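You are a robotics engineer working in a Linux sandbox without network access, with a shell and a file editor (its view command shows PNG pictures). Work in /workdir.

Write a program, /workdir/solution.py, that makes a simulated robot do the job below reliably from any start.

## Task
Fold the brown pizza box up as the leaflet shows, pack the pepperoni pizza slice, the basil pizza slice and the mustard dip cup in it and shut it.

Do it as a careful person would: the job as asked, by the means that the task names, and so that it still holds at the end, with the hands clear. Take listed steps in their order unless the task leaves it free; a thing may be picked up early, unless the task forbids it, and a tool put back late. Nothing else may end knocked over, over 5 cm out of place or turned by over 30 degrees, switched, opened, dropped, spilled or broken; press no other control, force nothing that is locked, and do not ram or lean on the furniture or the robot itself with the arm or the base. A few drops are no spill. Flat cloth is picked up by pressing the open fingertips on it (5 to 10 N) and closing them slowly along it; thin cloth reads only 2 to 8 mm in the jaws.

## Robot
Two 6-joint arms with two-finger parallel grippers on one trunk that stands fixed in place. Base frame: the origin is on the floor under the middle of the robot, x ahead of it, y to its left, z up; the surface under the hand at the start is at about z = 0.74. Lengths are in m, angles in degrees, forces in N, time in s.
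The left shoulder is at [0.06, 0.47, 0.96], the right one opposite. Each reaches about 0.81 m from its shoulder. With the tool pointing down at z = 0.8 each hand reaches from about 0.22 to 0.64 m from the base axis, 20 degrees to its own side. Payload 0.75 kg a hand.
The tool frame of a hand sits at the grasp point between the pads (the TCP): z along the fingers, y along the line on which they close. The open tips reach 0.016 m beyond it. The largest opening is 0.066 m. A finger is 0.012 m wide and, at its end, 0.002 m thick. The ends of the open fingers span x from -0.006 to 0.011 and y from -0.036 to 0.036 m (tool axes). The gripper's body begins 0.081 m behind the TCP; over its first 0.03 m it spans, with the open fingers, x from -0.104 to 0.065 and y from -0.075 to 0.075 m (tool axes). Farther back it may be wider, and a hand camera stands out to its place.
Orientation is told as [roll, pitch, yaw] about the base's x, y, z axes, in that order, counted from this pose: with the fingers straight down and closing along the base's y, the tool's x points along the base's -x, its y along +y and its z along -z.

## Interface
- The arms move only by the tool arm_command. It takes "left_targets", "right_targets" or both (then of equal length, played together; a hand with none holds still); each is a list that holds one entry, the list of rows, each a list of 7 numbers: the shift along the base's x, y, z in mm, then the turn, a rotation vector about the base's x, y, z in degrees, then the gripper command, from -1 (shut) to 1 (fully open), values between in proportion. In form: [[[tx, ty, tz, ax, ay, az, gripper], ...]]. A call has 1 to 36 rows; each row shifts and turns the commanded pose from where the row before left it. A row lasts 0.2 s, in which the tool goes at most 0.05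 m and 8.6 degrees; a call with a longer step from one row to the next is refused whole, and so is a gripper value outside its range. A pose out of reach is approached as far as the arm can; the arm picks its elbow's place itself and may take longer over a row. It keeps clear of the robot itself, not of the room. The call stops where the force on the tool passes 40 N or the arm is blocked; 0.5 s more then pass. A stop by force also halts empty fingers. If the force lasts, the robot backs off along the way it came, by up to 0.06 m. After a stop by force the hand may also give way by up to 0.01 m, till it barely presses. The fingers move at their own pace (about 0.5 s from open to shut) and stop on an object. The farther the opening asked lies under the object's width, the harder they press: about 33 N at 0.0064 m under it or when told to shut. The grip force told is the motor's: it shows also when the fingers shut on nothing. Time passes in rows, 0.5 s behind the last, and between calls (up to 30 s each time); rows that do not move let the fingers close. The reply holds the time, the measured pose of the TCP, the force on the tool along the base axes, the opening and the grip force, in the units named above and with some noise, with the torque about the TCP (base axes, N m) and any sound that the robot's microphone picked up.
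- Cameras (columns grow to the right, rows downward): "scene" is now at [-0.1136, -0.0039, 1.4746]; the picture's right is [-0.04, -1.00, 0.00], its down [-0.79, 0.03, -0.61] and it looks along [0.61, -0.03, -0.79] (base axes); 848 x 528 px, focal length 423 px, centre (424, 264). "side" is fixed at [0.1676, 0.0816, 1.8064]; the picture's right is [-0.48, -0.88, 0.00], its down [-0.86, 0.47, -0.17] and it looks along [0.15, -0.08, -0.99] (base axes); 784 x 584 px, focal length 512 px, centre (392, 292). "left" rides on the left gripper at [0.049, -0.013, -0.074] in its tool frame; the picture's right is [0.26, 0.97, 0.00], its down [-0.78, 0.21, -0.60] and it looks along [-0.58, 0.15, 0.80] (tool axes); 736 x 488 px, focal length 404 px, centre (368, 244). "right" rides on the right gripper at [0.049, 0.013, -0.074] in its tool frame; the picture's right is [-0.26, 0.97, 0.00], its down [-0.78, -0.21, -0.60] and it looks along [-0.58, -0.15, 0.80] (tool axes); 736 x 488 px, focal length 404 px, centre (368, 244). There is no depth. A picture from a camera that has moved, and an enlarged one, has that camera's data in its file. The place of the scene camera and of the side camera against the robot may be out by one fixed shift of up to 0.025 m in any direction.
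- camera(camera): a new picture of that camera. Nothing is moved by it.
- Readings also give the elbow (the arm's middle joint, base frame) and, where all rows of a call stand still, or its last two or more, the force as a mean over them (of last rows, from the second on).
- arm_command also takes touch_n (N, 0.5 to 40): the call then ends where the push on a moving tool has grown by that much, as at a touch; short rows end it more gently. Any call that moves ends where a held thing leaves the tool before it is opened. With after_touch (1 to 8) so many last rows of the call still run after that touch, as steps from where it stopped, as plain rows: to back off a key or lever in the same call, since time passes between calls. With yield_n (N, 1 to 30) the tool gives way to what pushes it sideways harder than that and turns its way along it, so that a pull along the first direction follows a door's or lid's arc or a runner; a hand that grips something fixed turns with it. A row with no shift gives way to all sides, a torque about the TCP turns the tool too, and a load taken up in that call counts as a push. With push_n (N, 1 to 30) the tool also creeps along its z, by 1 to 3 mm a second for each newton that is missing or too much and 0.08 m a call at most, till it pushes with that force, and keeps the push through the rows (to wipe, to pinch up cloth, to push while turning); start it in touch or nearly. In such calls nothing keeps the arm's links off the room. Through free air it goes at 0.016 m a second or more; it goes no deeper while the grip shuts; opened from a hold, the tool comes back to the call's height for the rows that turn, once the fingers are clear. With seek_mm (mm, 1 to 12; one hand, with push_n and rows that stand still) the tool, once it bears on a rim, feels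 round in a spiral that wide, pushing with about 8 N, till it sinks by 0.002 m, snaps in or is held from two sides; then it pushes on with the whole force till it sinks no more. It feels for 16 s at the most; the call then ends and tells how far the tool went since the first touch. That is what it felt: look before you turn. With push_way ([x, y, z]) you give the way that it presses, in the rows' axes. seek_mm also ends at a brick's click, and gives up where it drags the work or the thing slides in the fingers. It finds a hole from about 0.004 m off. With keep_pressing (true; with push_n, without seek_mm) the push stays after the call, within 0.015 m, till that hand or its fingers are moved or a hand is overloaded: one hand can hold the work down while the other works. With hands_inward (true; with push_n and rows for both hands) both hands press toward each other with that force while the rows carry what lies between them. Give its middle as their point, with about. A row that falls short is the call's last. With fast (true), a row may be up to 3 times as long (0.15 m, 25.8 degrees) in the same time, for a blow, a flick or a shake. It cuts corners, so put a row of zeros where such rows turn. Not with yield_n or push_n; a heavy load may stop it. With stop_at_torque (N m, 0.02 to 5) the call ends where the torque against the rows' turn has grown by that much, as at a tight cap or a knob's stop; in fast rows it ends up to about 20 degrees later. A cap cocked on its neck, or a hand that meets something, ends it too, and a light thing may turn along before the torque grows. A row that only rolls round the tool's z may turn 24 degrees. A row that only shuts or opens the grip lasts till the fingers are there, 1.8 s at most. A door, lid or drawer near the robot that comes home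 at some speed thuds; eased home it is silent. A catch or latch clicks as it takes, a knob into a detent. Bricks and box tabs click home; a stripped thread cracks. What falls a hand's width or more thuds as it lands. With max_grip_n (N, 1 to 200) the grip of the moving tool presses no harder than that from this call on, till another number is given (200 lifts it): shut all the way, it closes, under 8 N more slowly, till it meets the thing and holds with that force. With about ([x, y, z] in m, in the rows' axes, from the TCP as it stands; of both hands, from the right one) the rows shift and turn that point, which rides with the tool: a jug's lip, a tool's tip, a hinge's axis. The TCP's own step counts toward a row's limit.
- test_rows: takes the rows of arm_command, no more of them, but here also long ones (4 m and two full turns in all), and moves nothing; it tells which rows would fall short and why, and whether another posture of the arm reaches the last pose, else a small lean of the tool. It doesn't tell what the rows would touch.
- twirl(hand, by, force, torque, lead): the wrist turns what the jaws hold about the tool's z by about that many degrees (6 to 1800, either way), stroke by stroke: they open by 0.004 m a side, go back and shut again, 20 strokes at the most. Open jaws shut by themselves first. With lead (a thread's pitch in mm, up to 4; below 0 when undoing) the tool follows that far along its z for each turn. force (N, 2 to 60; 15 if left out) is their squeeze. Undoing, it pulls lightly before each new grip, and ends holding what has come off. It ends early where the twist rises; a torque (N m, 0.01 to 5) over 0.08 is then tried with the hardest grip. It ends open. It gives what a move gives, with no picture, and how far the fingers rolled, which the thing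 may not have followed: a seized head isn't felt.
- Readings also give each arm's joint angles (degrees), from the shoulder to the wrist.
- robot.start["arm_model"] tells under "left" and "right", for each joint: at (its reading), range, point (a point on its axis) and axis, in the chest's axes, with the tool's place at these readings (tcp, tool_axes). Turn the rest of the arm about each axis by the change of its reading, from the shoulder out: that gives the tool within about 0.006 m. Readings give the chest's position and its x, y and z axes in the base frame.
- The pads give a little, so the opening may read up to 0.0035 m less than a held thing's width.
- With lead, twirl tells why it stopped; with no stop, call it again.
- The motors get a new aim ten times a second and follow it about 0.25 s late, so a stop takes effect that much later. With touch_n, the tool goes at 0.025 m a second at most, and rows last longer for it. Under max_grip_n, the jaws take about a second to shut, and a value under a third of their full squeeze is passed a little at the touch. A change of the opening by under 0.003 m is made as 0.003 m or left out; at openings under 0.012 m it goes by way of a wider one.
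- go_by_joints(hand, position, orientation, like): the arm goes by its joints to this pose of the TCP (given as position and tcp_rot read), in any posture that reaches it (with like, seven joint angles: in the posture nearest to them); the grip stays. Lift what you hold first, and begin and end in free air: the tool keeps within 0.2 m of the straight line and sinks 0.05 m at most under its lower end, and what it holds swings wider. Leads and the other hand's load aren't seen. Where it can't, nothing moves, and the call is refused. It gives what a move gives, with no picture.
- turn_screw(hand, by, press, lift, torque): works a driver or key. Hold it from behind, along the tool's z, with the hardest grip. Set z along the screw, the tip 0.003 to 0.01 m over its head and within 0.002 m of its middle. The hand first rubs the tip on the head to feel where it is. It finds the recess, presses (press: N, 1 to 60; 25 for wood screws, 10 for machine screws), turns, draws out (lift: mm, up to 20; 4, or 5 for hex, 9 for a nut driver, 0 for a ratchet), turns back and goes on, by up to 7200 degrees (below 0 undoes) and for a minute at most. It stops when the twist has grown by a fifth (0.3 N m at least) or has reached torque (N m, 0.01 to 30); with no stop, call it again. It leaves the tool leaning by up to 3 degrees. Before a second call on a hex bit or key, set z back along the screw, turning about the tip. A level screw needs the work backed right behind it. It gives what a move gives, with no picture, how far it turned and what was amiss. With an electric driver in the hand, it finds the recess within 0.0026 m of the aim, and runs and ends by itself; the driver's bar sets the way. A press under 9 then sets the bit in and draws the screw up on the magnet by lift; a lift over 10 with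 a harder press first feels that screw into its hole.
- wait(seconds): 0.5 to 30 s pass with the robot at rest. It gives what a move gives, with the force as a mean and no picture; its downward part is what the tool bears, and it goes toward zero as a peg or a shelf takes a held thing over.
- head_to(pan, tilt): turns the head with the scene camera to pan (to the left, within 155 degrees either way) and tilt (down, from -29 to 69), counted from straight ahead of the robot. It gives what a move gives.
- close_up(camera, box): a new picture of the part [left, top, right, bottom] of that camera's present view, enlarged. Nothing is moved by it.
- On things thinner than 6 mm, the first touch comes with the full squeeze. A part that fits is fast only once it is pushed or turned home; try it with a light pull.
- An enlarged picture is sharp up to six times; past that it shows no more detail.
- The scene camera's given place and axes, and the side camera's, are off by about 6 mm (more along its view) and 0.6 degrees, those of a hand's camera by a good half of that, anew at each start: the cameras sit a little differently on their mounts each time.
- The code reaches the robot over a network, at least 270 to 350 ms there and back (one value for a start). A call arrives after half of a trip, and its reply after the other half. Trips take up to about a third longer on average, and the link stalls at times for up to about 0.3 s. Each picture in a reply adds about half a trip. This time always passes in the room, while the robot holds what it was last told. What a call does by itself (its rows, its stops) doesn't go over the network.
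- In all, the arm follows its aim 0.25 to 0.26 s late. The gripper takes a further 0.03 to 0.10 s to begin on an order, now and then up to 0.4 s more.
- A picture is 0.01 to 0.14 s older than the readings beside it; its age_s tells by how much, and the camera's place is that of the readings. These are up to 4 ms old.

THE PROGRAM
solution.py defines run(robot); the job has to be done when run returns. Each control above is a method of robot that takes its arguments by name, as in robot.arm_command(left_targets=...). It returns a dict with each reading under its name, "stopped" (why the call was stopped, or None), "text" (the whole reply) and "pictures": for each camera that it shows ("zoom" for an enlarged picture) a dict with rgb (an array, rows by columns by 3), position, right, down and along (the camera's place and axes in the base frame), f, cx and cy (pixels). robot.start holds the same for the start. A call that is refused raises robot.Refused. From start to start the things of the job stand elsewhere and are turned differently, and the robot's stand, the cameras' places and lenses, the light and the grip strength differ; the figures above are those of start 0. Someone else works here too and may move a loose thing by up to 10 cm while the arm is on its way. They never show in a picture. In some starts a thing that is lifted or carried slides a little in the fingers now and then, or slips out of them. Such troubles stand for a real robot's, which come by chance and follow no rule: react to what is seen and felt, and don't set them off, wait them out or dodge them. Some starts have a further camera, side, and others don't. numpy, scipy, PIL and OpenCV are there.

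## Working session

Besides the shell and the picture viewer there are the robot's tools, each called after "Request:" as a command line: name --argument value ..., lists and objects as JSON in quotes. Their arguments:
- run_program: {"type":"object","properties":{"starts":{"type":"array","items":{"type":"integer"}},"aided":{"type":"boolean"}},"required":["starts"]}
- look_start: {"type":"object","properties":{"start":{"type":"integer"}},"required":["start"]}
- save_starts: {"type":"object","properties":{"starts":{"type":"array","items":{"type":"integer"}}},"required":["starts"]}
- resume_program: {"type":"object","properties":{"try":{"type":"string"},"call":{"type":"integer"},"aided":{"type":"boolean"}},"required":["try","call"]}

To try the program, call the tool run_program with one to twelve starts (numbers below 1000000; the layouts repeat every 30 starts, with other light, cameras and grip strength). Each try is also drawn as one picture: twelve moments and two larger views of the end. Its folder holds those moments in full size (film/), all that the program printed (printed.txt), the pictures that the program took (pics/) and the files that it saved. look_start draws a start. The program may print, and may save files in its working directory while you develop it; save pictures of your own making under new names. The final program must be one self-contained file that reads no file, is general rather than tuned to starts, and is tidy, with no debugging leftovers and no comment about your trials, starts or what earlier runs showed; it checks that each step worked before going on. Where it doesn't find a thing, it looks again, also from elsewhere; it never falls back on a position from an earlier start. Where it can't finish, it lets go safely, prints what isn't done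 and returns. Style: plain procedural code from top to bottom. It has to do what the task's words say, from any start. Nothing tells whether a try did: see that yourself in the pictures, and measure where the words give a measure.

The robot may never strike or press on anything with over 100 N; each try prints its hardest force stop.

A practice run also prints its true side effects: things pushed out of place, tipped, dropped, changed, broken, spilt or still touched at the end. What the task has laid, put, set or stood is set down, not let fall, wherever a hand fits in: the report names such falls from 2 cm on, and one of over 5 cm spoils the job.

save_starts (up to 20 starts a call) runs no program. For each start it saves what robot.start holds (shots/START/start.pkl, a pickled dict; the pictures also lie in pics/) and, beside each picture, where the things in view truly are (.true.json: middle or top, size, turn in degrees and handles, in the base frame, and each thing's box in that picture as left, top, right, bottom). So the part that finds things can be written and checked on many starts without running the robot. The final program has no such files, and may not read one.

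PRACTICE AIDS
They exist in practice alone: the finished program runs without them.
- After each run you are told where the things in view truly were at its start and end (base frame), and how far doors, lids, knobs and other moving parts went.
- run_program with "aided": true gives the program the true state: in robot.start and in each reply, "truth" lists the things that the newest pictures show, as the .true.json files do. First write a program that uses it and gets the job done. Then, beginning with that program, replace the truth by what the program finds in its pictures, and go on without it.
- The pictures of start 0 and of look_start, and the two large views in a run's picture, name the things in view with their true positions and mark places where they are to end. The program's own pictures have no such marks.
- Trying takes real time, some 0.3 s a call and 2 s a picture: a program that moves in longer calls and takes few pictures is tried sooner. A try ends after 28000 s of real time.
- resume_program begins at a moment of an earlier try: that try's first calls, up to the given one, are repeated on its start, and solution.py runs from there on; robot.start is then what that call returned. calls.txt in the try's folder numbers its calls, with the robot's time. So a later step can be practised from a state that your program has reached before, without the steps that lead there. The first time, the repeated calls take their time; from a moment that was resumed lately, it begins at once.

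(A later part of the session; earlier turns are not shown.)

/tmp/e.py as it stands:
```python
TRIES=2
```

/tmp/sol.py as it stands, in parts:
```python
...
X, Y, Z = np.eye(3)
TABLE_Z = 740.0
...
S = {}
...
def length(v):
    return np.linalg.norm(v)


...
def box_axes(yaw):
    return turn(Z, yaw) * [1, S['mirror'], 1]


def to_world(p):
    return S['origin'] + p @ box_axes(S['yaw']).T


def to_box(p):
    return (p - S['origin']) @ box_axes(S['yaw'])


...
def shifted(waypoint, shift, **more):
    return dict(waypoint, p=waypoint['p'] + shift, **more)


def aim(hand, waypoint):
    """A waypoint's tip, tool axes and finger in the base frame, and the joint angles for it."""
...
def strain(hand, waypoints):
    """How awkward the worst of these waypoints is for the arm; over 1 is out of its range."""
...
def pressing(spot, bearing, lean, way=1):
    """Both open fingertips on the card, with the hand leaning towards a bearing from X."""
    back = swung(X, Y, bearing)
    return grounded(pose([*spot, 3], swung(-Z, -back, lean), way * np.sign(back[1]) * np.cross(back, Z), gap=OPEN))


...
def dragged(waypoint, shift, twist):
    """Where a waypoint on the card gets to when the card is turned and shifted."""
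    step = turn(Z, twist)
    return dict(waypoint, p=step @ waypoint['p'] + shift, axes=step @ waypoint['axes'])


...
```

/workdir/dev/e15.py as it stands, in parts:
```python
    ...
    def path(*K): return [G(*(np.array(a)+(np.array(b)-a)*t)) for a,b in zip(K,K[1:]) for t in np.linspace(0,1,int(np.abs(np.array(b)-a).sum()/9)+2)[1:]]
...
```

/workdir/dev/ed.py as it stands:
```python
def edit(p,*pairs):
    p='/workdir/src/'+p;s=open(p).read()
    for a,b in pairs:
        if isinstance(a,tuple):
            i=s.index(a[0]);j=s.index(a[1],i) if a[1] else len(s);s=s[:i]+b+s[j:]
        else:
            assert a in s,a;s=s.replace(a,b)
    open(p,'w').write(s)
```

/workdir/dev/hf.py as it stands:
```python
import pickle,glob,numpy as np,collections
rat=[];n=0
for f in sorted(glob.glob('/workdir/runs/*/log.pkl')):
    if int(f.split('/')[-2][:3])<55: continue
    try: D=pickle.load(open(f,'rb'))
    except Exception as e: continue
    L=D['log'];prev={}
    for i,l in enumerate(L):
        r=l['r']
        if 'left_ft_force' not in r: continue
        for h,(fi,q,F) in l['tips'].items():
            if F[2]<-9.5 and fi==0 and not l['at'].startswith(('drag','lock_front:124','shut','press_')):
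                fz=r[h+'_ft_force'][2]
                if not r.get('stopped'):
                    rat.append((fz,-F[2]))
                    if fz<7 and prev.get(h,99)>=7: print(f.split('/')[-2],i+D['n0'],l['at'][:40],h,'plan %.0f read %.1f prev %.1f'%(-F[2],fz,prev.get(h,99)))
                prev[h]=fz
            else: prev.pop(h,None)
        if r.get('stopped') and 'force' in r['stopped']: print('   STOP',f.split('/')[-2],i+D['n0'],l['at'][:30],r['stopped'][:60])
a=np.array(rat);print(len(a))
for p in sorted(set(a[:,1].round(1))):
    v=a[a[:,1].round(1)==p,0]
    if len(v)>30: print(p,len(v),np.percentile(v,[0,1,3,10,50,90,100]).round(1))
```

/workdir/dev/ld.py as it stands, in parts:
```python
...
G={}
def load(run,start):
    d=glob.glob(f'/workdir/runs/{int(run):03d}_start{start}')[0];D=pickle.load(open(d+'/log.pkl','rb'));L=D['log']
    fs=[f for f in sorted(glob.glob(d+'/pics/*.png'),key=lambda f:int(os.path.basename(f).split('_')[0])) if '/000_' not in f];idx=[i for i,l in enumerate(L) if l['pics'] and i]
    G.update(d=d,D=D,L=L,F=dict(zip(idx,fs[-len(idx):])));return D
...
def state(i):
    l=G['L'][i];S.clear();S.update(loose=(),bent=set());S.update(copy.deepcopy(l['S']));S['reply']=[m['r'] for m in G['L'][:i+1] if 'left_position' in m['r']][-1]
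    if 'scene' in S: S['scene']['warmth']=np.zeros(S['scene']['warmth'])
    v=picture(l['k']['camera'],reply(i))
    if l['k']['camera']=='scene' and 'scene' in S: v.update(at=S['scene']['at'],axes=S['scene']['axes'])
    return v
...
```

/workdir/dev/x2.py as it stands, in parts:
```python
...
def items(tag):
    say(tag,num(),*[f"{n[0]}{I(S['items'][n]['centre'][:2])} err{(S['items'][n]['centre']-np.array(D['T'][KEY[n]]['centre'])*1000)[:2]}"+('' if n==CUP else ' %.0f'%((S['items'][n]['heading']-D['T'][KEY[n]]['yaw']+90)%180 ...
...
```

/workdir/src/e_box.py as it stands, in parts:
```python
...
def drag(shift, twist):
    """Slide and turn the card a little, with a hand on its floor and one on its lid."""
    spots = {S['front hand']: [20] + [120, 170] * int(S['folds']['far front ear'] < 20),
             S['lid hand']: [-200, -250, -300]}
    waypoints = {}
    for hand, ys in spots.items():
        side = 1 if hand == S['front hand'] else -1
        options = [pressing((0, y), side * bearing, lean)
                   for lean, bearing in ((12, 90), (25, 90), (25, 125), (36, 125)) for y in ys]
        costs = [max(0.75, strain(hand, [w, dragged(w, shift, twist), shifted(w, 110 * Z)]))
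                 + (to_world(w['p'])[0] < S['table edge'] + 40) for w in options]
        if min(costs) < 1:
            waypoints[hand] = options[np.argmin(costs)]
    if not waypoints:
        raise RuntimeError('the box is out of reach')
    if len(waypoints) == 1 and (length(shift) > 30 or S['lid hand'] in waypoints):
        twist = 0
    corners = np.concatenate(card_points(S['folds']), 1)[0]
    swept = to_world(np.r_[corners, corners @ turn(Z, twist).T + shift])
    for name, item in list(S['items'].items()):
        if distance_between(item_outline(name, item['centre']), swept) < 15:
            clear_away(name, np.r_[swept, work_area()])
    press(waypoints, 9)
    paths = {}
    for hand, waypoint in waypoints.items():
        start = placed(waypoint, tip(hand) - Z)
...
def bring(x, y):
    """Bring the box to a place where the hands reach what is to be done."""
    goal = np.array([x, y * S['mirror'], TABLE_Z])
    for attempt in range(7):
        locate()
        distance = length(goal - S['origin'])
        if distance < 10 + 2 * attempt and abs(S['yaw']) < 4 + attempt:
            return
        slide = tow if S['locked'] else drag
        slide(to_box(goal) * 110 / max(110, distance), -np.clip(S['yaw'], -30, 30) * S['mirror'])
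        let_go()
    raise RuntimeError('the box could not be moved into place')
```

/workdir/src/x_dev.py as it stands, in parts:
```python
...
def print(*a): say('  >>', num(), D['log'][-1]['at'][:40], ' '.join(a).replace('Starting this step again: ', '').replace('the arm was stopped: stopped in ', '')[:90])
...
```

Request:
run_program --starts '[24]' --aided true

```text
start 24: the program ran to its end; ended at 759 s after 346 calls; force stops 0; side effects: none; picture: runs/099_start24/film.png
truly, at the start (base frame, m): brown pizza box middle [0.421, 0.042, 0.741], turned 147.0 degrees; pepperoni pizza slice middle [0.39, 0.439, 0.75], turned 94.0 degrees; brown pizza box inside top [0.42, 0.04, 0.743], turned 147.0 degrees; basil pizza slice middle [0.497, 0.391, 0.75], turned 1.0 degrees; mustard dip cup middle [0.387, -0.396, 0.754], turned 148.0 degrees; brown pizza box back wall middle [0.355, -0.062, 0.741], turned to -0.0 degrees (shut 90.0, open 0.0); brown pizza box lid middle [0.291, -0.161, 0.741], turned to 0.0 degrees (shut 90.0, open 0.0); brown pizza box left back ear middle [0.455, -0.125, 0.741], turned to 0.0 degrees (shut 90.0, open 0.0); brown pizza box right back ear middle [0.256, 0.002, 0.741], turned to 0.0 degrees (shut 90.0, open 0.0); brown pizza box left lid wing middle [0.381, -0.223, 0.741], turned to 0.0 degrees (shut 90.0, open 0.0); brown pizza box right lid wing middle [0.198, -0.106, 0.741], turned to 0.0 degrees (shut 90.0, open 0.0); brown pizza box right front ear middle [0.389, 0.211, 0.741], turned to -0.0 degrees (shut 90.0, open 0.0); brown pizza box left side middle [0.521, -0.022, 0.741], turned to 0.0 degrees (shut 90.0, open 0.0); brown pizza box lid flap middle [0.23, -0.257, 0.741], turned to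 0.0 degrees (shut 90.0, open 0.0); brown pizza box right side middle [0.322, 0.105, 0.741], turned to 0.0 degrees (shut 90.0, open 0.0); brown pizza box front wall middle [0.488, 0.146, 0.741], turned to -0.0 degrees (shut 90.0, open 0.0)
truly, at the end (base frame, m): brown pizza box middle [0.33, 0.105, 0.742], turned -175.0 degrees; pepperoni pizza slice middle [0.39, 0.439, 0.75], turned 94.0 degrees; brown pizza box inside top [0.33, 0.103, 0.743], turned -175.0 degrees; basil pizza slice middle [0.497, 0.391, 0.75], turned 1.0 degrees; mustard dip cup middle [0.501, 0.505, 0.754], turned 149.0 degrees; brown pizza box inner wall middle [0.316, 0.282, 0.742], turned to -0.0 degrees (shut 90.0, open 0.0); brown pizza box lid flap middle [0.358, -0.249, 0.742], turned to 0.0 degrees (shut 90.0, open 0.0); brown pizza box wall top middle [0.318, 0.255, 0.742], turned to -0.0 degrees (shut 90.0, open 0.0); brown pizza box left front ear middle [0.43, 0.232, 0.767], turned to -37.3 degrees (shut 90.0, open 0.0); brown pizza box front wall middle [0.32, 0.228, 0.742], turned to 0.0 degrees (shut 90.0, open 0.0); brown pizza box right front ear middle [0.215, 0.218, 0.765], turned to -23.4 degrees (shut 90.0, open 0.0); brown pizza box lid middle [0.349, -0.136, 0.741], turned to 0.0 degrees (shut 90.0, open 0.0); brown pizza box right lid wing middle [0.241, -0.148, 0.742], turned to 0.1 degrees (shut 90.0, open 0.0)
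truly, parts that move: brown pizza box back wall turns from 90 (shut) to 0 (open) degrees: -0 at the start, -0 to -0 on the way, 0 at the end; brown pizza box lid turns from 90 (shut) to 0 (open) degrees: 0 at the start, 0 to 0 on the way, 0 at the end; brown pizza box left back ear turns from 90 (shut) to 0 (open) degrees: 0 at the start, -66.2 to 0 on the way, -37.3 at the end; brown pizza box right back ear turns from 90 (shut) to 0 (open) degrees: 0 at the start, -44.8 to 0 on the way, -23.4 at the end; brown pizza box left lid wing turns from 90 (shut) to 0 (open) degrees: 0 at the start, 0 to 0 on the way, 0 at the end; brown pizza box right lid wing turns from 90 (shut) to 0 (open) degrees: 0 at the start, 0 to 0.1 on the way, 0.1 at the end; brown pizza box right front ear turns from 90 (shut) to 0 (open) degrees: -0 at the start, -44.8 to -0 on the way, -23.4 at the end; brown pizza box left side turns from 90 (shut) to 0 (open) degrees: 0 at the start, 0 to 156.9 on the way, 93.8 at the end
```

```bash
cd /workdir && ./o | cut -c1-170
```

```text
== 099_start24
0 find the blank and ok #38 60s (422 43 -32) err(0 0) 0.0 | seen | true 
  >> #102 let_go:979<bring:1066<make_room:1488<try the box could not be moved into place.
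1 make room for the  FAIL #103 215s (395 100 -0) err(12 -3) 26.4 | seen | true 
  >> #173 let_go:979<bring:1066<make_room:1488<try the box could not be moved into place.
1 make room for the  FAIL #174 368s (395 100 0) err(7 2) 22.4 | seen | true 
1 make room for the  ok #235 494s (402 103 -1) err(-0 0) -0.8 | seen | true 
2 near side wall ok #275 594s (403 45 -1) err(-0 -0) -0.7 | seen ns=89 nfe=-26 nbe=-25 | true rbe=-23 rfe=-23 rs=90
3 far side wall ok #346 758s (330 106 5) err(-1 -0) -0.9 | seen fs=89 ffe=-38 fbe=-37 | true lbe=-37 ls=94 lfe=-37
END #346 758.1
```

```bash
cd /workdir && python - <<'E'
import sys;sys.path.insert(0,'/workdir/dev')
from ld import *
D=load(99,24);L=G['L']
for i,l in enumerate(L):
    if 'locate' in l['at'] and 'bring' in l['at'] and 'confirm' not in l['at'] and i+1<len(L):
        j=min([k for k in G['F'] if k>i] or [i]);s=L[j]['S'];print(i,l['at'].split('<')[-2][:12],s['origin'][:2].round(),round(s['yaw'],1),end=' | ')
print(s['table edge'])
E
python dev/tr.py 99 24 39 62 | cut -c1-150;python dev/tr.py 99 24 276 320 | grep "drag\|press"| cut -c1-150
```

```text
39 make_room:14 [422.  43.] -32.4 | 46 make_room:14 [393.  97.] -29.3 | 53 make_room:14 [395. 100.] 0.0 | 54 make_room:14 [395. 100.] 0.0 | 55 try_to:987 [384. 104.] -27.0 | 56 make_room:14 [386. 104.] -27.7 | 63 make_room:14 [395. 100.] 0.0 | 64 make_room:14 [395. 100.] 0.0 | 65 try_to:987 [388. 104.] -27.0 | 66 make_room:14 [387. 103.] -27.7 | 73 make_room:14 [395. 100.] 0.0 | 74 make_room:14 [395. 100.] 0.0 | 75 try_to:987 [384. 100.] -27.0 | 76 make_room:14 [384. 102.] -27.3 | 83 make_room:14 [395. 100.] 0.0 | 84 make_room:14 [395. 100.] 0.0 | 85 try_to:987 [384. 104.] -27.0 | 86 make_room:14 [383. 103.] -27.2 | 93 make_room:14 [395. 100.] 0.0 | 94 make_room:14 [395. 100.] 0.0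 | 95 try_to:987 [380. 100.] -27.0 | 96 make_room:14 [382. 103.] -27.0 | 104 make_room:14 [395. 100.] -0.0 | 105 make_room:14 [395. 100.] -0.0 | 106 try_to:987 [384. 104.] -27.0 | 107 make_room:14 [383. 103.] -26.6 | 114 make_room:14 [395. 100.] 0.0 | 115 make_room:14 [395. 100.] 0.0 | 116 try_to:987 [388.  96.] -27.0 | 117 make_room:14 [387.  97.] -26.6 | 124 make_room:14 [395. 100.] 0.0 | 125 make_room:14 [395. 100.] 0.0 | 126 try_to:987 [388. 108.] -27.0 | 127 make_room:14 [387. 110.] -25.4 | 134 make_room:14 [395. 100.] -0.0 | 135 make_room:14 [395. 100.] -0.0 | 136 try_to:987 [384.  92.] -24.0 | 137 make_room:14 [385.  92.] -24.5 | 144 make_room:14 [395. 100.] 0.0 | 145 make_room:14 [395. 100.] 0.0 | 146 try_to:987 [384.  96.] -24.0 | 147 make_room:14 [385.  96.] -23.7 | 154 make_room:14 [395. 100.] -0.0 | 155 make_room:14 [395. 100.] -0.0 | 156 try_to:987 [384. 100.] -24.0 | 157 make_room:14 [384.  99.] -22.9 | 164 make_room:14 [395. 100.] -0.0 | 165 make_room:14 [395. 100.] -0.0 | 166 try_to:987 [384. 100.] -24.0 | 167 make_room:14 [385. 100.] -22.6 | 175 make_room:14 [395. 100.] 0.0 | 176 make_room:14 [395. 100.] 0.0 | 177 try_to:987 [388.  96.] -24.0 | 178 make_room:14 [387.  98.] -22.6 | 185 make_room:14 [395. 100.] -0.0 | 186 make_room:14 [395. 100.] -0.0 | 187 try_to:987 [384. 100.] -21.0 | 188 make_room:14 [386. 100.] -22.3 | 195 make_room:14 [406. 108.] -7.1 | 202 make_room:14 [402. 103.] -1.3 | 236 fold_side:11 [402. 103.] -1.2 | 243 fold_side:11 [402.  45.] -1.0 | 276 fold_side:11 [404.  45.] -1.1 | 283 fold_side:11 [357.  95.] -0.7 | 290 fold_side:11 [344. 100.] -0.5 | 224
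39 locate:922 047
40 press:953  l(3 20 23) lag(3 -0 -2) F(1 0 2) g66
41 locate:922 050
42 press:955  l(51 -13 3) lag(-2 0 -0) F(-2 1 13) g66
43 drag:1038  l(-5 20 3) lag(-3 -0 1) F(8 -3 6) g66
44 drag:1040  l(-6 20 3) lag(-1 -0 -0) F(5 -0 -1) g66
45 let_go:979  l(-262 308 252) lag(-1 -1 2) F(1 -0 -3) g66
46 locate:922 057
47 press:953  l(-1 19 24) lag(-1 -1 -0) F(1 -0 0) g66
48 locate:922 060
49 press:955  l(9 13 3) lag(1 -1 -0) F(1 -0 15) g66
50 drag:1038  l(-2 20 3) lag(-3 0 1) F(4 -6 9) g66
51 drag:1040  l(-2 20 3) lag(-0 -0 0) F(2 -2 -1) g66
52 let_go:979 
53 locate:922 067
54 locate:922 068
55 bring:1060 069
56 locate:922 070
57 press:953  l(-3 21 24) lag(-3 1 0) F(1 -0 2) g66
58 locate:922 073
59 press:955  l(2 22 3) lag(1 -0 -0) F(-4 4 17) g66
60 drag:1038  l(3 19 3) lag(3 -1 1) F(4 -1 8) g66
61 drag:1040  l(5 18 4) lag(1 -1 1) F(-3 3 1) g66
62 let_go:979 
277 press:953  l(-1 21 27) lag(-1 1 3) F(1 -0 1) g66 r(-1 -252 24) lag(-1 -2 -0) F(0 -0 0) g66
279 press:955  l(59 -34 3) lag(-0 1 -1) F(-2 3 16) g65 r(54 -305 3) lag(0 0 -1) F(-3 -2 13) g66
280 drag:1038  l(1 23 3) lag(1 3 1) F(4 -3 11) g66 r(-2 -250 3) lag(-2 -0 2) F(4 -2 8) g66
281 drag:1040  l(-0 24 3) lag(-1 1 1) F(1 -1 -2) g66 r(-2 -250 3) lag(-1 -0 0) F(2 3 -1) g66
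284 press:953  l(0 18 27) lag(0 -2 2) F(0 0 1) g66 r(1 -298 27) lag(1 2 2) F(1 0 1) g66
286 press:955  l(11 17 3) lag(-1 2 -1) F(-3 3 17) g65 r(6 -307 3) lag(-2 -2 -0) F(-1 -2 18) g66
287 drag:1038  l(-5 24 3) lag(-4 2 2) F(4 -4 8) g66 r(-6 -302 3) lag(-4 -0 1) F(6 -0 6) g66
288 drag:1040  l(-7 25 3) lag(-2 0 0) F(2 -2 -2) g66 r(-7 -302 4) lag(-1 -1 1) F(3 2 -2) g66
291 press:953  r(-21 -17 30) lag(1 -2 4) F(1 1 2) g66
293 press:955  r(-22 -13 5) lag(0 2 0) F(-0 -1 20) g66
```

```bash
cd /workdir && cat > /tmp/q.py <<'E'
import sys;sys.path.insert(0,'/workdir/dev')
from ld import *
D=load(99,24);state(56)
print(S['origin'],S['yaw'],S['table edge'])
goal=np.array([395,100,TABLE_Z]);shift=to_box(goal);twist=-S['yaw']
for spot in [(0,-200),(0,-250),(0,-300),(45,-200),(45,-250),(45,-300)]:
    for lean,b in ((12,90),(25,90),(25,125),(36,125),(36,150),(45,125)):
        w=pressing(spot,-b,lean)
        print(spot,lean,b,to_world(w['p']).round(),[round(strain('right',[x]),2) for x in (w,dragged(w,shift,twist),shifted(w,110*Z))],aim('right',w)[3].round())
E
python /tmp/q.py
```

```text
[384. 104. 740.] -26.999870669422567 224
(0, -200) 12 90 [293. -74. 744.] [np.float64(1.07), np.float64(0.76), np.float64(1.07)] [ 59.  33. 106.   1.  30. 176.]
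(0, -200) 25 90 [293. -74. 746.] [np.float64(1.27), np.float64(0.69), np.float64(1.05)] [ 59.  30. 117.  11.   9. 165.]
(0, -200) 25 125 [293. -74. 746.] [np.float64(0.94), np.float64(1.12), np.float64(0.73)] [  67.   31.  113.  -46.   22. -100.]
(0, -200) 36 125 [293. -74. 747.] [np.float64(0.9), np.float64(1.31), np.float64(0.74)] [ 71.  32. 119. -89.  24. -55.]
(0, -200) 36 150 [293. -74. 747.] [np.float64(0.55), np.float64(1.83), np.float64(0.46)] [ 75.  37. 107. -61.  41. -58.]
(0, -200) 45 125 [293. -74. 747.] [np.float64(2.29), np.float64(1.44), np.float64(0.73)] [ 73.  34. 122.  70. -32. 149.]
(0, -250) 12 90 [ 271. -119.  744.] [np.float64(1.06), np.float64(0.72), np.float64(1.06)] [ 59.  27. 118.   1.  24. 175.]
(0, -250) 25 90 [ 271. -119.  746.] [np.float64(1.41), np.float64(0.71), np.float64(1.04)] [ 58.  25. 128.  43.   4. 133.]
(0, -250) 25 125 [ 271. -119.  746.] [np.float64(1.03), np.float64(1.2), np.float64(0.71)] [ 68.  26. 124. -60.  19. -84.]
(0, -250) 36 125 [ 271. -119.  747.] [np.float64(2.1), np.float64(1.19), np.float64(0.78)] [ 72.  28. 130.  77. -24. 142.]
(0, -250) 36 150 [ 271. -119.  747.] [np.float64(0.61), np.float64(1.82), np.float64(0.46)] [ 77.  32. 119. -67.  39. -48.]
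(0, -250) 45 125 [ 271. -119.  747.] [np.float64(2.38), np.float64(1.38), np.float64(0.78)] [ 75.  31. 133.  62. -35. 160.]
(0, -300) 12 90 [ 248. -163.  744.] [np.float64(1.05), np.float64(0.67), np.float64(1.06)] [ 58.  21. 129.   3.  18. 173.]
(0, -300) 25 90 [ 248. -163.  746.] [np.float64(1.37), np.float64(0.7), np.float64(1.02)] [ 57.  20. 139. 146.   5.  29.]
(0, -300) 25 125 [ 248. -163.  746.] [np.float64(1.08), np.float64(1.22), np.float64(0.72)] [ 68.  22. 135. -79.  17. -64.]
(0, -300) 36 125 [ 248. -163.  747.] [np.float64(2.17), np.float64(1.17), np.float64(0.79)] [ 73.  24. 140.  66. -27. 156.]
(0, -300) 36 150 [ 248. -163.  747.] [np.float64(0.67), np.float64(1.87), np.float64(0.48)] [ 79.  28. 130. -74.  37. -37.]
(0, -300) 45 125 [ 248. -163.  747.] [np.float64(2.48), np.float64(1.31), np.float64(0.81)] [ 78.  28. 143.  56. -39. 171.]
(45, -200) 12 90 [333. -95. 744.] [np.float64(1.02), np.float64(0.75), np.float64(1.03)] [ 53.  33. 104.   3.  31. 168.]
(45, -200) 25 90 [333. -95. 746.] [np.float64(1.22), np.float64(0.62), np.float64(0.98)] [ 52.  30. 115.  25.  11. 145.]
(45, -200) 25 125 [333. -95. 746.] [np.float64(1.01), np.float64(0.99), np.float64(0.78)] [  60.   31.  113.  -44.   20. -108.]
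(45, -200) 36 125 [333. -95. 747.] [np.float64(1.99), np.float64(1.28), np.float64(0.85)] [ 63.  32. 120.  84. -19. 127.]
(45, -200) 36 150 [333. -95. 747.] [np.float64(0.59), np.float64(1.76), np.float64(0.49)] [ 69.  36. 109. -65.  37. -60.]
(45, -200) 45 125 [333. -95. 747.] [np.float64(2.23), np.float64(1.29), np.float64(0.84)] [ 66.  34. 123.  60. -29. 153.]
(45, -250) 12 90 [ 311. -139.  744.] [np.float64(1.0), np.float64(0.71), np.float64(1.01)] [ 52.  28. 116.   5.  25. 165.]
(45, -250) 25 90 [ 311. -139.  746.] [np.float64(1.32), np.float64(0.57), np.float64(0.95)] [ 50.  25. 127.  56.   7. 113.]
(45, -250) 25 125 [ 311. -139.  746.] [np.float64(1.12), np.float64(1.07), np.float64(0.77)] [ 60.  26. 125. -61.  15. -91.]
(45, -250) 36 125 [ 311. -139.  747.] [np.float64(2.03), np.float64(1.19), np.float64(0.91)] [ 63.  27. 131.  66. -21. 145.]
(45, -250) 36 150 [ 311. -139.  747.] [np.float64(0.67), np.float64(1.71), np.float64(0.48)] [ 70.  31. 121. -73.  35. -48.]
(45, -250) 45 125 [ 311. -139.  747.] [np.float64(2.34), np.float64(1.25), np.float64(2.14)] [ 66.  30. 134.  50. -34. 164.]
(45, -300) 12 90 [ 288. -184.  744.] [np.float64(1.02), np.float64(0.66), np.float64(1.0)] [ 50.  22. 128.   8.  19. 160.]
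(45, -300) 25 90 [ 288. -184.  746.] [np.float64(1.32), np.float64(0.57), np.float64(0.92)] [ 48.  21. 137. 108.   7.  58.]
(45, -300) 25 125 [ 288. -184.  746.] [np.float64(1.17), np.float64(1.09), np.float64(0.8)] [ 59.  21. 136. -86.  13. -66.]
(45, -300) 36 125 [ 288. -184.  747.] [np.float64(2.12), np.float64(1.08), np.float64(0.94)] [ 63.  24. 141.  52. -25. 161.]
(45, -300) 36 150 [ 288. -184.  747.] [np.float64(0.75), np.float64(1.74), np.float64(0.51)] [ 71.  27. 132. -82.  34. -36.]
(45, -300) 45 125 [ 288. -184.  747.] [np.float64(2.47), np.float64(1.2), np.float64(2.15)] [ 67.  28. 145.  43. -39. 174.]
```

```bash
cd /workdir && cat > /tmp/q.py <<'E'
import sys;sys.path.insert(0,'/workdir/dev')
from ld import *
from multiprocessing import Pool
D=load(99,24);state(56)
def hands(shift,twist,opts):
    spots = {S['front hand']: [20,120,170], S['lid hand']: [-200, -250, -300]}
    W={}
    for hand, ys in spots.items():
        side = 1 if hand == S['front hand'] else -1
        options = [pressing((0, y), side * bearing, lean) for lean, bearing in opts for y in ys]
        for w in options:
            if to_world(w['p'])[0] >= S['table edge'] + 40 and strain(hand, [w, dragged(w, shift, twist), shifted(w, 110 * Z)])<1: W[hand]=w;break
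    return W
def sim(a):
    opts,edge,x,y,yaw=a;S['table edge']=edge;S['origin']=np.array([x,y,TABLE_Z]);S['yaw']=yaw
    goal=np.array([max(395,edge+160),100,TABLE_Z])
    for k in range(5):
        d=length(goal-S['origin'])
        if d<10 and abs(S['yaw'])<4: return k
        shift=to_box(goal)*110/max(110,d);twist=-np.clip(S['yaw'],-30,30);W=hands(shift,twist,opts)
        if not W: return 'none'
        if len(W)==1: twist=0
        S['origin'],S['yaw']=to_world(shift),S['yaw']+twist
    return 'stuck:'+list(W)[0]
A=((12, 90), (25, 90), (25, 125), (36, 125))
for opts in (A,A+((12,65),),A+((12,65),(12,115)),A+((12,65),(12,115),(5,45))):
    cases=[(opts,e,x,y,yaw) for e in (224,270) for x,y in ((370,0),(470,0),(370,200),(470,200),(420,80)) for yaw in (-45,-35,-25,-12,12,25,35,45)]
    with Pool(6) as p: r=p.map(sim,cases)
    print(opts[4:],[(c[1],c[4],v) for c,v in zip(cases,r) if isinstance(v,str) and c[2]==420],sum(isinstance(v,str) for v in r),'of',len(r),np.mean([v for v in r if not isinstance(v,str)]))
E
timeout 550 python /tmp/q.py
```

```text
() [(224, -35, 'stuck:left'), (224, 35, 'stuck:left'), (270, -45, 'stuck:left'), (270, -35, 'stuck:left')] 25 of 80 1.6
((12, 65),) [(224, 35, 'stuck:left'), (270, -45, 'stuck:left')] 11 of 80 1.710144927536232
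((12, 65), (12, 115)) [(270, -45, 'stuck:left')] 8 of 80 1.7638888888888888
((12, 65), (12, 115), (5, 45)) [(270, -45, 'stuck:left')] 8 of 80 1.7638888888888888
```

```bash
cd /workdir && python - <<'E'
import sys; sys.path.insert(0,'dev')
from ed import edit
edit('e_box.py',
('''    """Slide and turn the card a little, with a hand on its floor and one on its lid."""
''','''    """Slide and turn the card a little, with a hand on its floor and one on its lid.

    One hand alone can't turn it; that hand slides it to its place, or outward to where the other reaches it too.
    """
'''),
('''        options = [pressing((0, y), side * bearing, lean)
                   for lean, bearing in ((12, 90), (25, 90), (25, 125), (36, 125)) for y in ys]
''','''        options = [pressing((0, y), side * bearing, lean)
                   for lean, bearing in ((12, 90), (25, 90), (25, 125), (36, 125), (12, 65), (12, 115)) for y in ys]
'''),
('''        costs = [max(0.75, strain(hand, [w, dragged(w, shift, twist), shifted(w, 110 * Z)]))
                 + (to_world(w['p'])[0] < S['table edge'] + 40) for w in options]
''','''        costs = [max(0.75, strain(hand, [w, dragged(w, shift, twist), shifted(w, 110 * Z)]))
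                 + (to_world(w['p'])[0] < S['table edge'] + 40) for w in options]
'''),
('''    if len(waypoints) == 1 and (length(shift) > 30 or S['lid hand'] in waypoints):
        twist = 0
''','''    if len(waypoints) == 1:
        shift, twist = 60 * X @ box_axes(S['yaw']) if length(shift) < 20 and abs(twist) > 8 else shift, 0
'''))
E
python - <<'E'
s=open('/tmp/q.py').read()
s=s.replace("        if len(W)==1: twist=0\n","        if len(W)==1: shift,twist=60*X@box_axes(S['yaw']) if length(shift)<20 and abs(twist)>8 else shift,0\n").replace("range(5)","range(7)")
s=s.replace("for opts in (A,A+((12,65),),A+((12,65),(12,115)),A+((12,65),(12,115),(5,45))):","for opts in (A+((12,65),(12,115)),):").replace(" and c[2]==420","").replace("(c[1],c[4],v)","(c[1:],v)")
open('/tmp/q.py','w').write(s)
E
timeout 500 python /tmp/q.py; sed -n '/^def drag(/,/^def tow/p' src/e_box.py | head -32; printf 'TRIES=5\n' > /tmp/e.py; ./mk /tmp/e.py
```

```text
((12, 65), (12, 115)) [((270, 470, 0, 45), 'stuck:left'), ((270, 370, 200, 45), 'stuck:left'), ((270, 470, 200, 45), 'stuck:left')] 3 of 80 1.922077922077922
def drag(shift, twist):
    """Slide and turn the card a little, with a hand on its floor and one on its lid.

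    One hand alone can't turn it; that hand slides it to its place, or outward to where the other reaches it too.
    """
    spots = {S['front hand']: [20] + [120, 170] * int(S['folds']['far front ear'] < 20),
             S['lid hand']: [-200, -250, -300]}
    waypoints = {}
    for hand, ys in spots.items():
        side = 1 if hand == S['front hand'] else -1
        options = [pressing((0, y), side * bearing, lean)
                   for lean, bearing in ((12, 90), (25, 90), (25, 125), (36, 125), (12, 65), (12, 115)) for y in ys]
        costs = [max(0.75, strain(hand, [w, dragged(w, shift, twist), shifted(w, 110 * Z)]))
                 + (to_world(w['p'])[0] < S['table edge'] + 40) for w in options]
        if min(costs) < 1:
            waypoints[hand] = options[np.argmin(costs)]
    if not waypoints:
        raise RuntimeError('the box is out of reach')
    if len(waypoints) == 1:
        shift, twist = 60 * X @ box_axes(S['yaw']) if length(shift) < 20 and abs(twist) > 8 else shift, 0
    corners = np.concatenate(card_points(S['folds']), 1)[0]
    swept = to_world(np.r_[corners, corners @ turn(Z, twist).T + shift])
    for name, item in list(S['items'].items()):
        if distance_between(item_outline(name, item['centre']), swept) < 15:
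            clear_away(name, np.r_[swept, work_area()])
    press(waypoints, 9)
    paths = {}
    for hand, waypoint in waypoints.items():
        start = placed(waypoint, tip(hand) - Z)
        lead = dragged(start, shift, twist)['p'] - start['p']
        force = 4.5 * lead / max(5, length(lead)) - 9 * Z
        paths[hand] = [dict(dragged(start, t * shift, t * twist), force=force, rows=4) for t in (0.25, 0.5, 0.75, 1)]
```

Request:
run_program --starts '[24,23,54]' --aided true

```text
start 24: the program ran to its end; ended at 1134 s after 453 calls; force stops 0; side effects: none; picture: runs/100_start24/film.png
truly, at the start (base frame, m): brown pizza box middle [0.421, 0.042, 0.741], turned 147.0 degrees; pepperoni pizza slice middle [0.39, 0.439, 0.75], turned 94.0 degrees; brown pizza box inside top [0.42, 0.04, 0.743], turned 147.0 degrees; basil pizza slice middle [0.497, 0.391, 0.75], turned 1.0 degrees; mustard dip cup middle [0.387, -0.396, 0.754], turned 148.0 degrees; brown pizza box back wall middle [0.355, -0.062, 0.741], turned to -0.0 degrees (shut 90.0, open 0.0); brown pizza box lid middle [0.291, -0.161, 0.741], turned to 0.0 degrees (shut 90.0, open 0.0); brown pizza box left back ear middle [0.455, -0.125, 0.741], turned to 0.0 degrees (shut 90.0, open 0.0); brown pizza box right back ear middle [0.256, 0.002, 0.741], turned to 0.0 degrees (shut 90.0, open 0.0); brown pizza box left lid wing middle [0.381, -0.223, 0.741], turned to 0.0 degrees (shut 90.0, open 0.0); brown pizza box right lid wing middle [0.198, -0.106, 0.741], turned to 0.0 degrees (shut 90.0, open 0.0); brown pizza box right front ear middle [0.389, 0.211, 0.741], turned to -0.0 degrees (shut 90.0, open 0.0); brown pizza box left side middle [0.521, -0.022, 0.741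], turned to 0.0 degrees (shut 90.0, open 0.0); brown pizza box lid flap middle [0.23, -0.257, 0.741], turned to 0.0 degrees (shut 90.0, open 0.0); brown pizza box right side middle [0.322, 0.105, 0.741], turned to 0.0 degrees (shut 90.0, open 0.0); brown pizza box front wall middle [0.488, 0.146, 0.741], turned to -0.0 degrees (shut 90.0, open 0.0)
truly, at the end (base frame, m): brown pizza box middle [0.371, 0.014, 0.741], turned 179.0 degrees; pepperoni pizza slice middle [0.409, 0.042, 0.753], turned 89.0 degrees; brown pizza box inside top [0.371, 0.012, 0.743], turned 179.0 degrees; basil pizza slice middle [0.337, 0.04, 0.753], turned -91.0 degrees; mustard dip cup middle [0.374, -0.045, 0.757], turned 147.0 degrees; brown pizza box wall top middle [0.373, 0.11, 0.79], turned to 89.4 degrees (shut 90.0, open 0.0)
truly, parts that move: brown pizza box back wall turns from 90 (shut) to 0 (open) degrees: -0 at the start, -0 to 90.5 on the way, 90.1 at the end; brown pizza box lid turns from 90 (shut) to 0 (open) degrees: 0 at the start, 0 to 91.7 on the way, 91.7 at the end; brown pizza box left back ear turns from 90 (shut) to 0 (open) degrees: 0 at the start, -66 to 163.7 on the way, 89.6 at the end; brown pizza box right back ear turns from 90 (shut) to 0 (open) degrees: 0 at the start, -60.7 to 162.8 on the way, 89.6 at the end; brown pizza box left lid wing turns from 90 (shut) to 0 (open) degrees: 0 at the start, 0 to 146.9 on the way, 87.9 at the end; brown pizza box right lid wing turns from 90 (shut) to 0 (open) degrees: 0 at the start, -0.4 to 145.9 on the way, 87.8 at the end; brown pizza box right front ear turns from 90 (shut) to 0 (open) degrees: -0 at the start, -60.8 to 162.5 on the way, 89.6 at the end; brown pizza box left side turns from 90 (shut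) to 0 (open) degrees: 0 at the start, 0 to 156.8 on the way, 90.2 at the end

start 23: the program ran to its end; ended at 1140 s after 465 calls; force stops 0; side effects: none; picture: runs/100_start23/film.png
truly, at the start (base frame, m): brown pizza box middle [0.356, 0.0, 0.741], turned 166.0 degrees; pepperoni pizza slice middle [0.372, 0.335, 0.75], turned -151.0 degrees; brown pizza box inside top [0.356, -0.002, 0.743], turned 166.0 degrees; basil pizza slice middle [0.506, 0.327, 0.75], turned 89.0 degrees; mustard dip cup middle [0.556, -0.416, 0.754], turned 81.0 degrees; brown pizza box back wall middle [0.326, -0.12, 0.741], turned to -0.0 degrees (shut 90.0, open 0.0); brown pizza box left back ear middle [0.441, -0.148, 0.741], turned to 0.0 degrees (shut 90.0, open 0.0); brown pizza box lid middle [0.298, -0.234, 0.741], turned to 0.0 degrees (shut 90.0, open 0.0); brown pizza box right back ear middle [0.212, -0.091, 0.741], turned to 0.0 degrees (shut 90.0, open 0.0); brown pizza box left lid wing middle [0.403, -0.264, 0.741], turned to 0.0 degrees (shut 90.0, open 0.0); brown pizza box right lid wing middle [0.192, -0.212, 0.741], turned to 0.0 degrees (shut 90.0, open 0.0); brown pizza box left side middle [0.471, -0.029, 0.741], turned to 0.0 degrees (shut 90.0, open 0.0); brown pizza box right side middle [0.241, 0.028, 0.741], turned to 0.0 degrees (shut 90.0, open 0.0); brown pizza box right front ear middle [0.272, 0.149, 0.741], turned to -0.0 degrees (shut 90.0, open 0.0); brown pizza box front wall middle [0.386, 0.119, 0.741], turned to -0.0 degrees (shut 90.0, open 0.0); brown pizza box wall top middle [0.392, 0.146, 0.741], turned to -0.0 degrees (shut 90.0, open 0.0)
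truly, at the end (base frame, m): brown pizza box middle [0.368, 0.017, 0.741], turned -179.0 degrees; pepperoni pizza slice middle [0.401, 0.041, 0.753], turned 90.0 degrees; brown pizza box inside top [0.368, 0.015, 0.743], turned -179.0 degrees; basil pizza slice middle [0.335, 0.039, 0.753], turned 91.0 degrees; mustard dip cup middle [0.367, -0.041, 0.757], turned 80.0 degrees; brown pizza box wall top middle [0.367, 0.113, 0.79], turned to 89.4 degrees (shut 90.0, open 0.0)
truly, parts that move: brown pizza box back wall turns from 90 (shut) to 0 (open) degrees: -0 at the start, -0 to 90.5 on the way, 90.2 at the end; brown pizza box left back ear turns from 90 (shut) to 0 (open) degrees: 0 at the start, -71 to 160 on the way, 89.7 at the end; brown pizza box lid turns from 90 (shut) to 0 (open) degrees: 0 at the start, 0 to 91.5 on the way, 91.5 at the end; brown pizza box right back ear turns from 90 (shut) to 0 (open) degrees: 0 at the start, -59.1 to 163.6 on the way, 89.7 at the end; brown pizza box left lid wing turns from 90 (shut) to 0 (open) degrees: 0 at the start, 0 to 147 on the way, 87.8 at the end; brown pizza box right lid wing turns from 90 (shut) to 0 (open) degrees: 0 at the start, -0.1 to 146.3 on the way, 87.9 at the end; brown pizza box left side turns from 90 (shut) to 0 (open) degrees: 0 at the start, 0 to 158.4 on the way, 89.8 at the end; brown pizza box right side turns from 90 (shut) to 0 (open) degrees: 0 at the start, 0 to 154.7 on the way, 90.2 at the end

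start 54: the program ran to its end; ended at 1089 s after 439 calls; force stops 0; side effects: none; picture: runs/100_start54/film.png
truly, at the start (base frame, m): brown pizza box middle [0.421, 0.042, 0.741], turned 147.0 degrees; pepperoni pizza slice middle [0.39, 0.439, 0.75], turned 94.0 degrees; brown pizza box inside top [0.42, 0.04, 0.743], turned 147.0 degrees; basil pizza slice middle [0.498, 0.391, 0.75], turned 1.0 degrees; mustard dip cup middle [0.387, -0.396, 0.754], turned 148.0 degrees; brown pizza box back wall middle [0.355, -0.062, 0.741], turned to -0.0 degrees (shut 90.0, open 0.0); brown pizza box lid middle [0.291, -0.162, 0.741], turned to 0.0 degrees (shut 90.0, open 0.0); brown pizza box right back ear middle [0.256, 0.002, 0.741], turned to 0.0 degrees (shut 90.0, open 0.0); brown pizza box left back ear middle [0.455, -0.125, 0.741], turned to 0.0 degrees (shut 90.0, open 0.0); brown pizza box right lid wing middle [0.198, -0.106, 0.741], turned to 0.0 degrees (shut 90.0, open 0.0); brown pizza box left lid wing middle [0.381, -0.223, 0.741], turned to 0.0 degrees (shut 90.0, open 0.0); brown pizza box right front ear middle [0.389, 0.21, 0.741], turned to -0.0 degrees (shut 90.0, open 0.0); brown pizza box right side middle [0.322, 0.105, 0.741], turned to 0.0 degrees (shut 90.0, open 0.0); brown pizza box left side middle [0.521, -0.022, 0.741], turned to 0.0 degrees (shut 90.0, open 0.0); brown pizza box lid flap middle [0.23, -0.257, 0.741], turned to 0.0 degrees (shut 90.0, open 0.0); brown pizza box inner wall middle [0.517, 0.191, 0.741], turned to 0.0 degrees (shut 90.0, open 0.0)
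truly, at the end (base frame, m): brown pizza box middle [0.373, 0.019, 0.741], turned -179.0 degrees; pepperoni pizza slice middle [0.409, 0.048, 0.753], turned 91.0 degrees; brown pizza box inside top [0.373, 0.018, 0.743], turned -179.0 degrees; basil pizza slice middle [0.339, 0.046, 0.753], turned -88.0 degrees; mustard dip cup middle [0.374, -0.033, 0.757], turned 151.0 degrees; brown pizza box wall top middle [0.372, 0.115, 0.79], turned to 89.2 degrees (shut 90.0, open 0.0)
truly, parts that move: brown pizza box back wall turns from 90 (shut) to 0 (open) degrees: -0 at the start, -0 to 90.5 on the way, 89.8 at the end; brown pizza box lid turns from 90 (shut) to 0 (open) degrees: 0 at the start, 0 to 91.8 on the way, 91.8 at the end; brown pizza box right back ear turns from 90 (shut) to 0 (open) degrees: 0 at the start, -54.5 to 162.8 on the way, 89.6 at the end; brown pizza box left back ear turns from 90 (shut) to 0 (open) degrees: 0 at the start, -68.5 to 162.1 on the way, 89.6 at the end; brown pizza box right lid wing turns from 90 (shut) to 0 (open) degrees: 0 at the start, -0.2 to 146.8 on the way, 87.9 at the end; brown pizza box left lid wing turns from 90 (shut) to 0 (open) degrees: 0 at the start, 0 to 147.3 on the way, 87.8 at the end; brown pizza box right front ear turns from 90 (shut) to 0 (open) degrees: -0 at the start, -54.5 to 162.7 on the way, 89.6 at the end; brown pizza box right side turns from 90 (shut) to 0 (open) degrees: 0 at the start, 0 to 153.3 on the way, 90.2 at the end
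```

```bash
cd /workdir && ./o | cut -c1-110; python dev/hf.py | grep " 100_\|^100_"
```

```text
== 100_start23
0 find the blank and ok #38 61s (361 -2 -15) err(0 0) 0.0 | seen | true 
  >> #56 scene_view:526<look_round:696<find_item: the pepperoni slice has moved.
1 make room for the  ok #109 202s (399 93 -3) err(1 -1) -0.1 | seen | true 
2 near side wall ok #149 301s (400 41 -1) err(0 -1) -0.3 | seen ns=89 nfe=-33 nbe=-33 | true rbe=-33 rs=92 rfe
3 far side wall ok #208 440s (333 103 5) err(1 0) 0.3 | seen fs=89 ffe=-40 fbe=-40 | true lbe=-40 ls=95 lfe=-4
4 far front ear ok #227 497s (340 98 2) err(1 0) 0.2 | seen ffe=87 | true ls=90 lfe=86
5 near front ear ok #246 556s (372 67 0) err(1 0) -0.4 | seen nfe=86 | true rs=88 rfe=86
6 far back ear ok #265 613s (377 15 -1) err(0 0) 0.3 | seen fbe=84 | true lbe=84 ls=87
7 near back ear ok #277 651s (377 15 -1) err(0 0) -0.4 | seen nbe=86 | true rbe=87 rs=84
   TXT #314 lock_front:1248 heard: click, click
8 fold and lock the  ok #321 753s (376 15 -1) err(-0 0) -0.0 | seen fw=89 wt=90 iw=90 | true ls=90 rs=90 rfe=9
9 raise the back wal ok #345 830s (376 16 0) err(-1 0) -0.3 | seen bw=41 l=19 | true bw=42 lbe=86 l=18
10 far wing of the li ok #359 875s (375 15 0) err(-1 -0) -0.2 | seen bw=46 l=11 fw=87 | true llw=88 lf=-12
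11 near wing of the l ok #373 921s (374 12 1) err(-1 0) 0.1 | seen bw=43 nw=92 | true l=14 rlw=87 lf=-14
12 flap of the lid ok #387 966s (373 14 0) err(-1 0) -0.4 | seen bw=31 l=17 f=74 | true bw=32 l=17 lf=73
13 pack the slices an ok #449 1079s (373 14 0) err(-1 0) -0.4 | seen | true 
14 shut the box ok #465 1139s (373 15 0) err(-0 -0) -0.2 | seen bw=90 l=90 f=90 | true bw=90 lbe=90 l=92 rbe=9
END #465 1139.2
== 100_start24
0 find the blank and ok #38 61s (422 43 -32) err(0 0) 0.0 | seen | true 
1 make room for the  ok #86 165s (402 103 -4) err(-0 -0) 0.0 | seen | true 
2 near side wall ok #132 277s (399 43 -1) err(-1 0) -0.8 | seen ns=89 nfe=-36 nbe=-35 | true rbe=-34 rfe=-34 r
3 far side wall ok #203 440s (336 104 5) err(-0 0) -0.9 | seen fs=89 ffe=-37 fbe=-37 | true lbe=-37 ls=94 lfe=
4 far front ear ok #222 499s (342 99 2) err(-0 -0) -0.8 | seen ffe=84 | true ls=87 lfe=84
5 near front ear ok #241 560s (371 69 0) err(-0 -0) -0.4 | seen nfe=86 | true rfe=86 rs=89
6 far back ear ok #260 617s (376 17 -1) err(-0 0) -0.6 | seen fbe=86 | true lbe=86
7 near back ear ok #272 657s (376 17 -1) err(-0 1) -0.4 | seen nbe=86 | true rbe=88 rs=84
   TXT #308 lock_front:1248 heard: click, click
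8 fold and lock the  ok #315 758s (374 16 -1) err(0 1) -0.1 | seen fw=90 wt=90 iw=90 | true rfe=90 ls=90 rs=90
9 raise the back wal ok #339 836s (374 16 -0) err(-1 1) -0.1 | seen bw=41 l=19 | true bw=41 l=18
10 far wing of the li ok #353 881s (374 15 -1) err(0 0) -0.3 | seen bw=45 l=12 fw=88 | true l=16 llw=88 lf=-10
11 near wing of the l ok #367 927s (372 14 -0) err(-0 0) -0.1 | seen bw=43 nw=93 | true l=14 rlw=87 lf=-14
12 flap of the lid ok #381 973s (372 14 -1) err(-0 1) -0.2 | seen bw=30 l=19 f=76 | true bw=31 l=18 lf=75
13 pack the slices an ok #437 1073s (372 14 -1) err(-0 1) -0.2 | seen | true 
14 shut the box ok #453 1133s (372 16 -1) err(0 1) -0.1 | seen bw=90 l=90 f=90 | true bw=90 l=92 lbe=90 rbe=90
END #453 1132.9
== 100_start54
0 find the blank and ok #38 59s (421 43 -32) err(0 0) 0.0 | seen | true 
  >> #65 hand_view:571<pick_up:767<shift_item:811 the dip cup has moved.
1 make room for the  ok #90 171s (403 101 -4) err(-1 1) -0.8 | seen | true 
2 near side wall ok #130 271s (401 43 -1) err(0 1) 0.1 | seen ns=89 nfe=-32 nbe=-31 | true rbe=-30 rfe=-30 rs=
3 far side wall ok #195 422s (338 103 4) err(-0 -0) -0.8 | seen fs=89 ffe=-39 fbe=-39 | true lbe=-39 ls=94 lfe
4 far front ear ok #207 459s (338 103 4) err(-0 1) -0.8 | seen ffe=86 | true ls=91 lfe=85
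5 near front ear ok #226 519s (372 73 1) err(-1 1) 0.0 | seen nfe=86 | true rfe=86 rs=86
6 far back ear ok #245 576s (375 19 0) err(-0 1) -0.3 | seen fbe=85 | true lbe=86 ls=88
7 near back ear ok #257 615s (375 19 0) err(-1 0) -0.2 | seen nbe=86 | true rbe=86
   TXT #294 lock_front:1248 heard: click, click
8 fold and lock the  ok #301 716s (373 19 1) err(-0 0) -0.0 | seen fw=90 wt=90 iw=90 | true rfe=90 rs=90 ls=90
9 raise the back wal ok #325 794s (373 20 1) err(0 1) -0.8 | seen bw=41 l=19 | true bw=41 l=18
10 far wing of the li ok #339 839s (373 19 1) err(-0 1) -0.8 | seen bw=43 l=10 fw=87 | true l=14 llw=88 lf=-11
11 near wing of the l ok #353 885s (373 18 1) err(0 1) -0.5 | seen nw=93 | true rlw=87 lf=-9
12 flap of the lid ok #367 929s (373 18 1) err(-0 1) -0.6 | seen bw=31 l=19 f=75 | true bw=32 l=18 lf=74
13 pack the slices an ok #423 1028s (373 18 1) err(-0 1) -0.7 | seen | true 
14 shut the box ok #439 1088s (373 21 1) err(-1 1) -0.6 | seen bw=90 l=90 f=90 | true bw=90 l=92 rbe=90 lbe=90
END #439 1087.6
```

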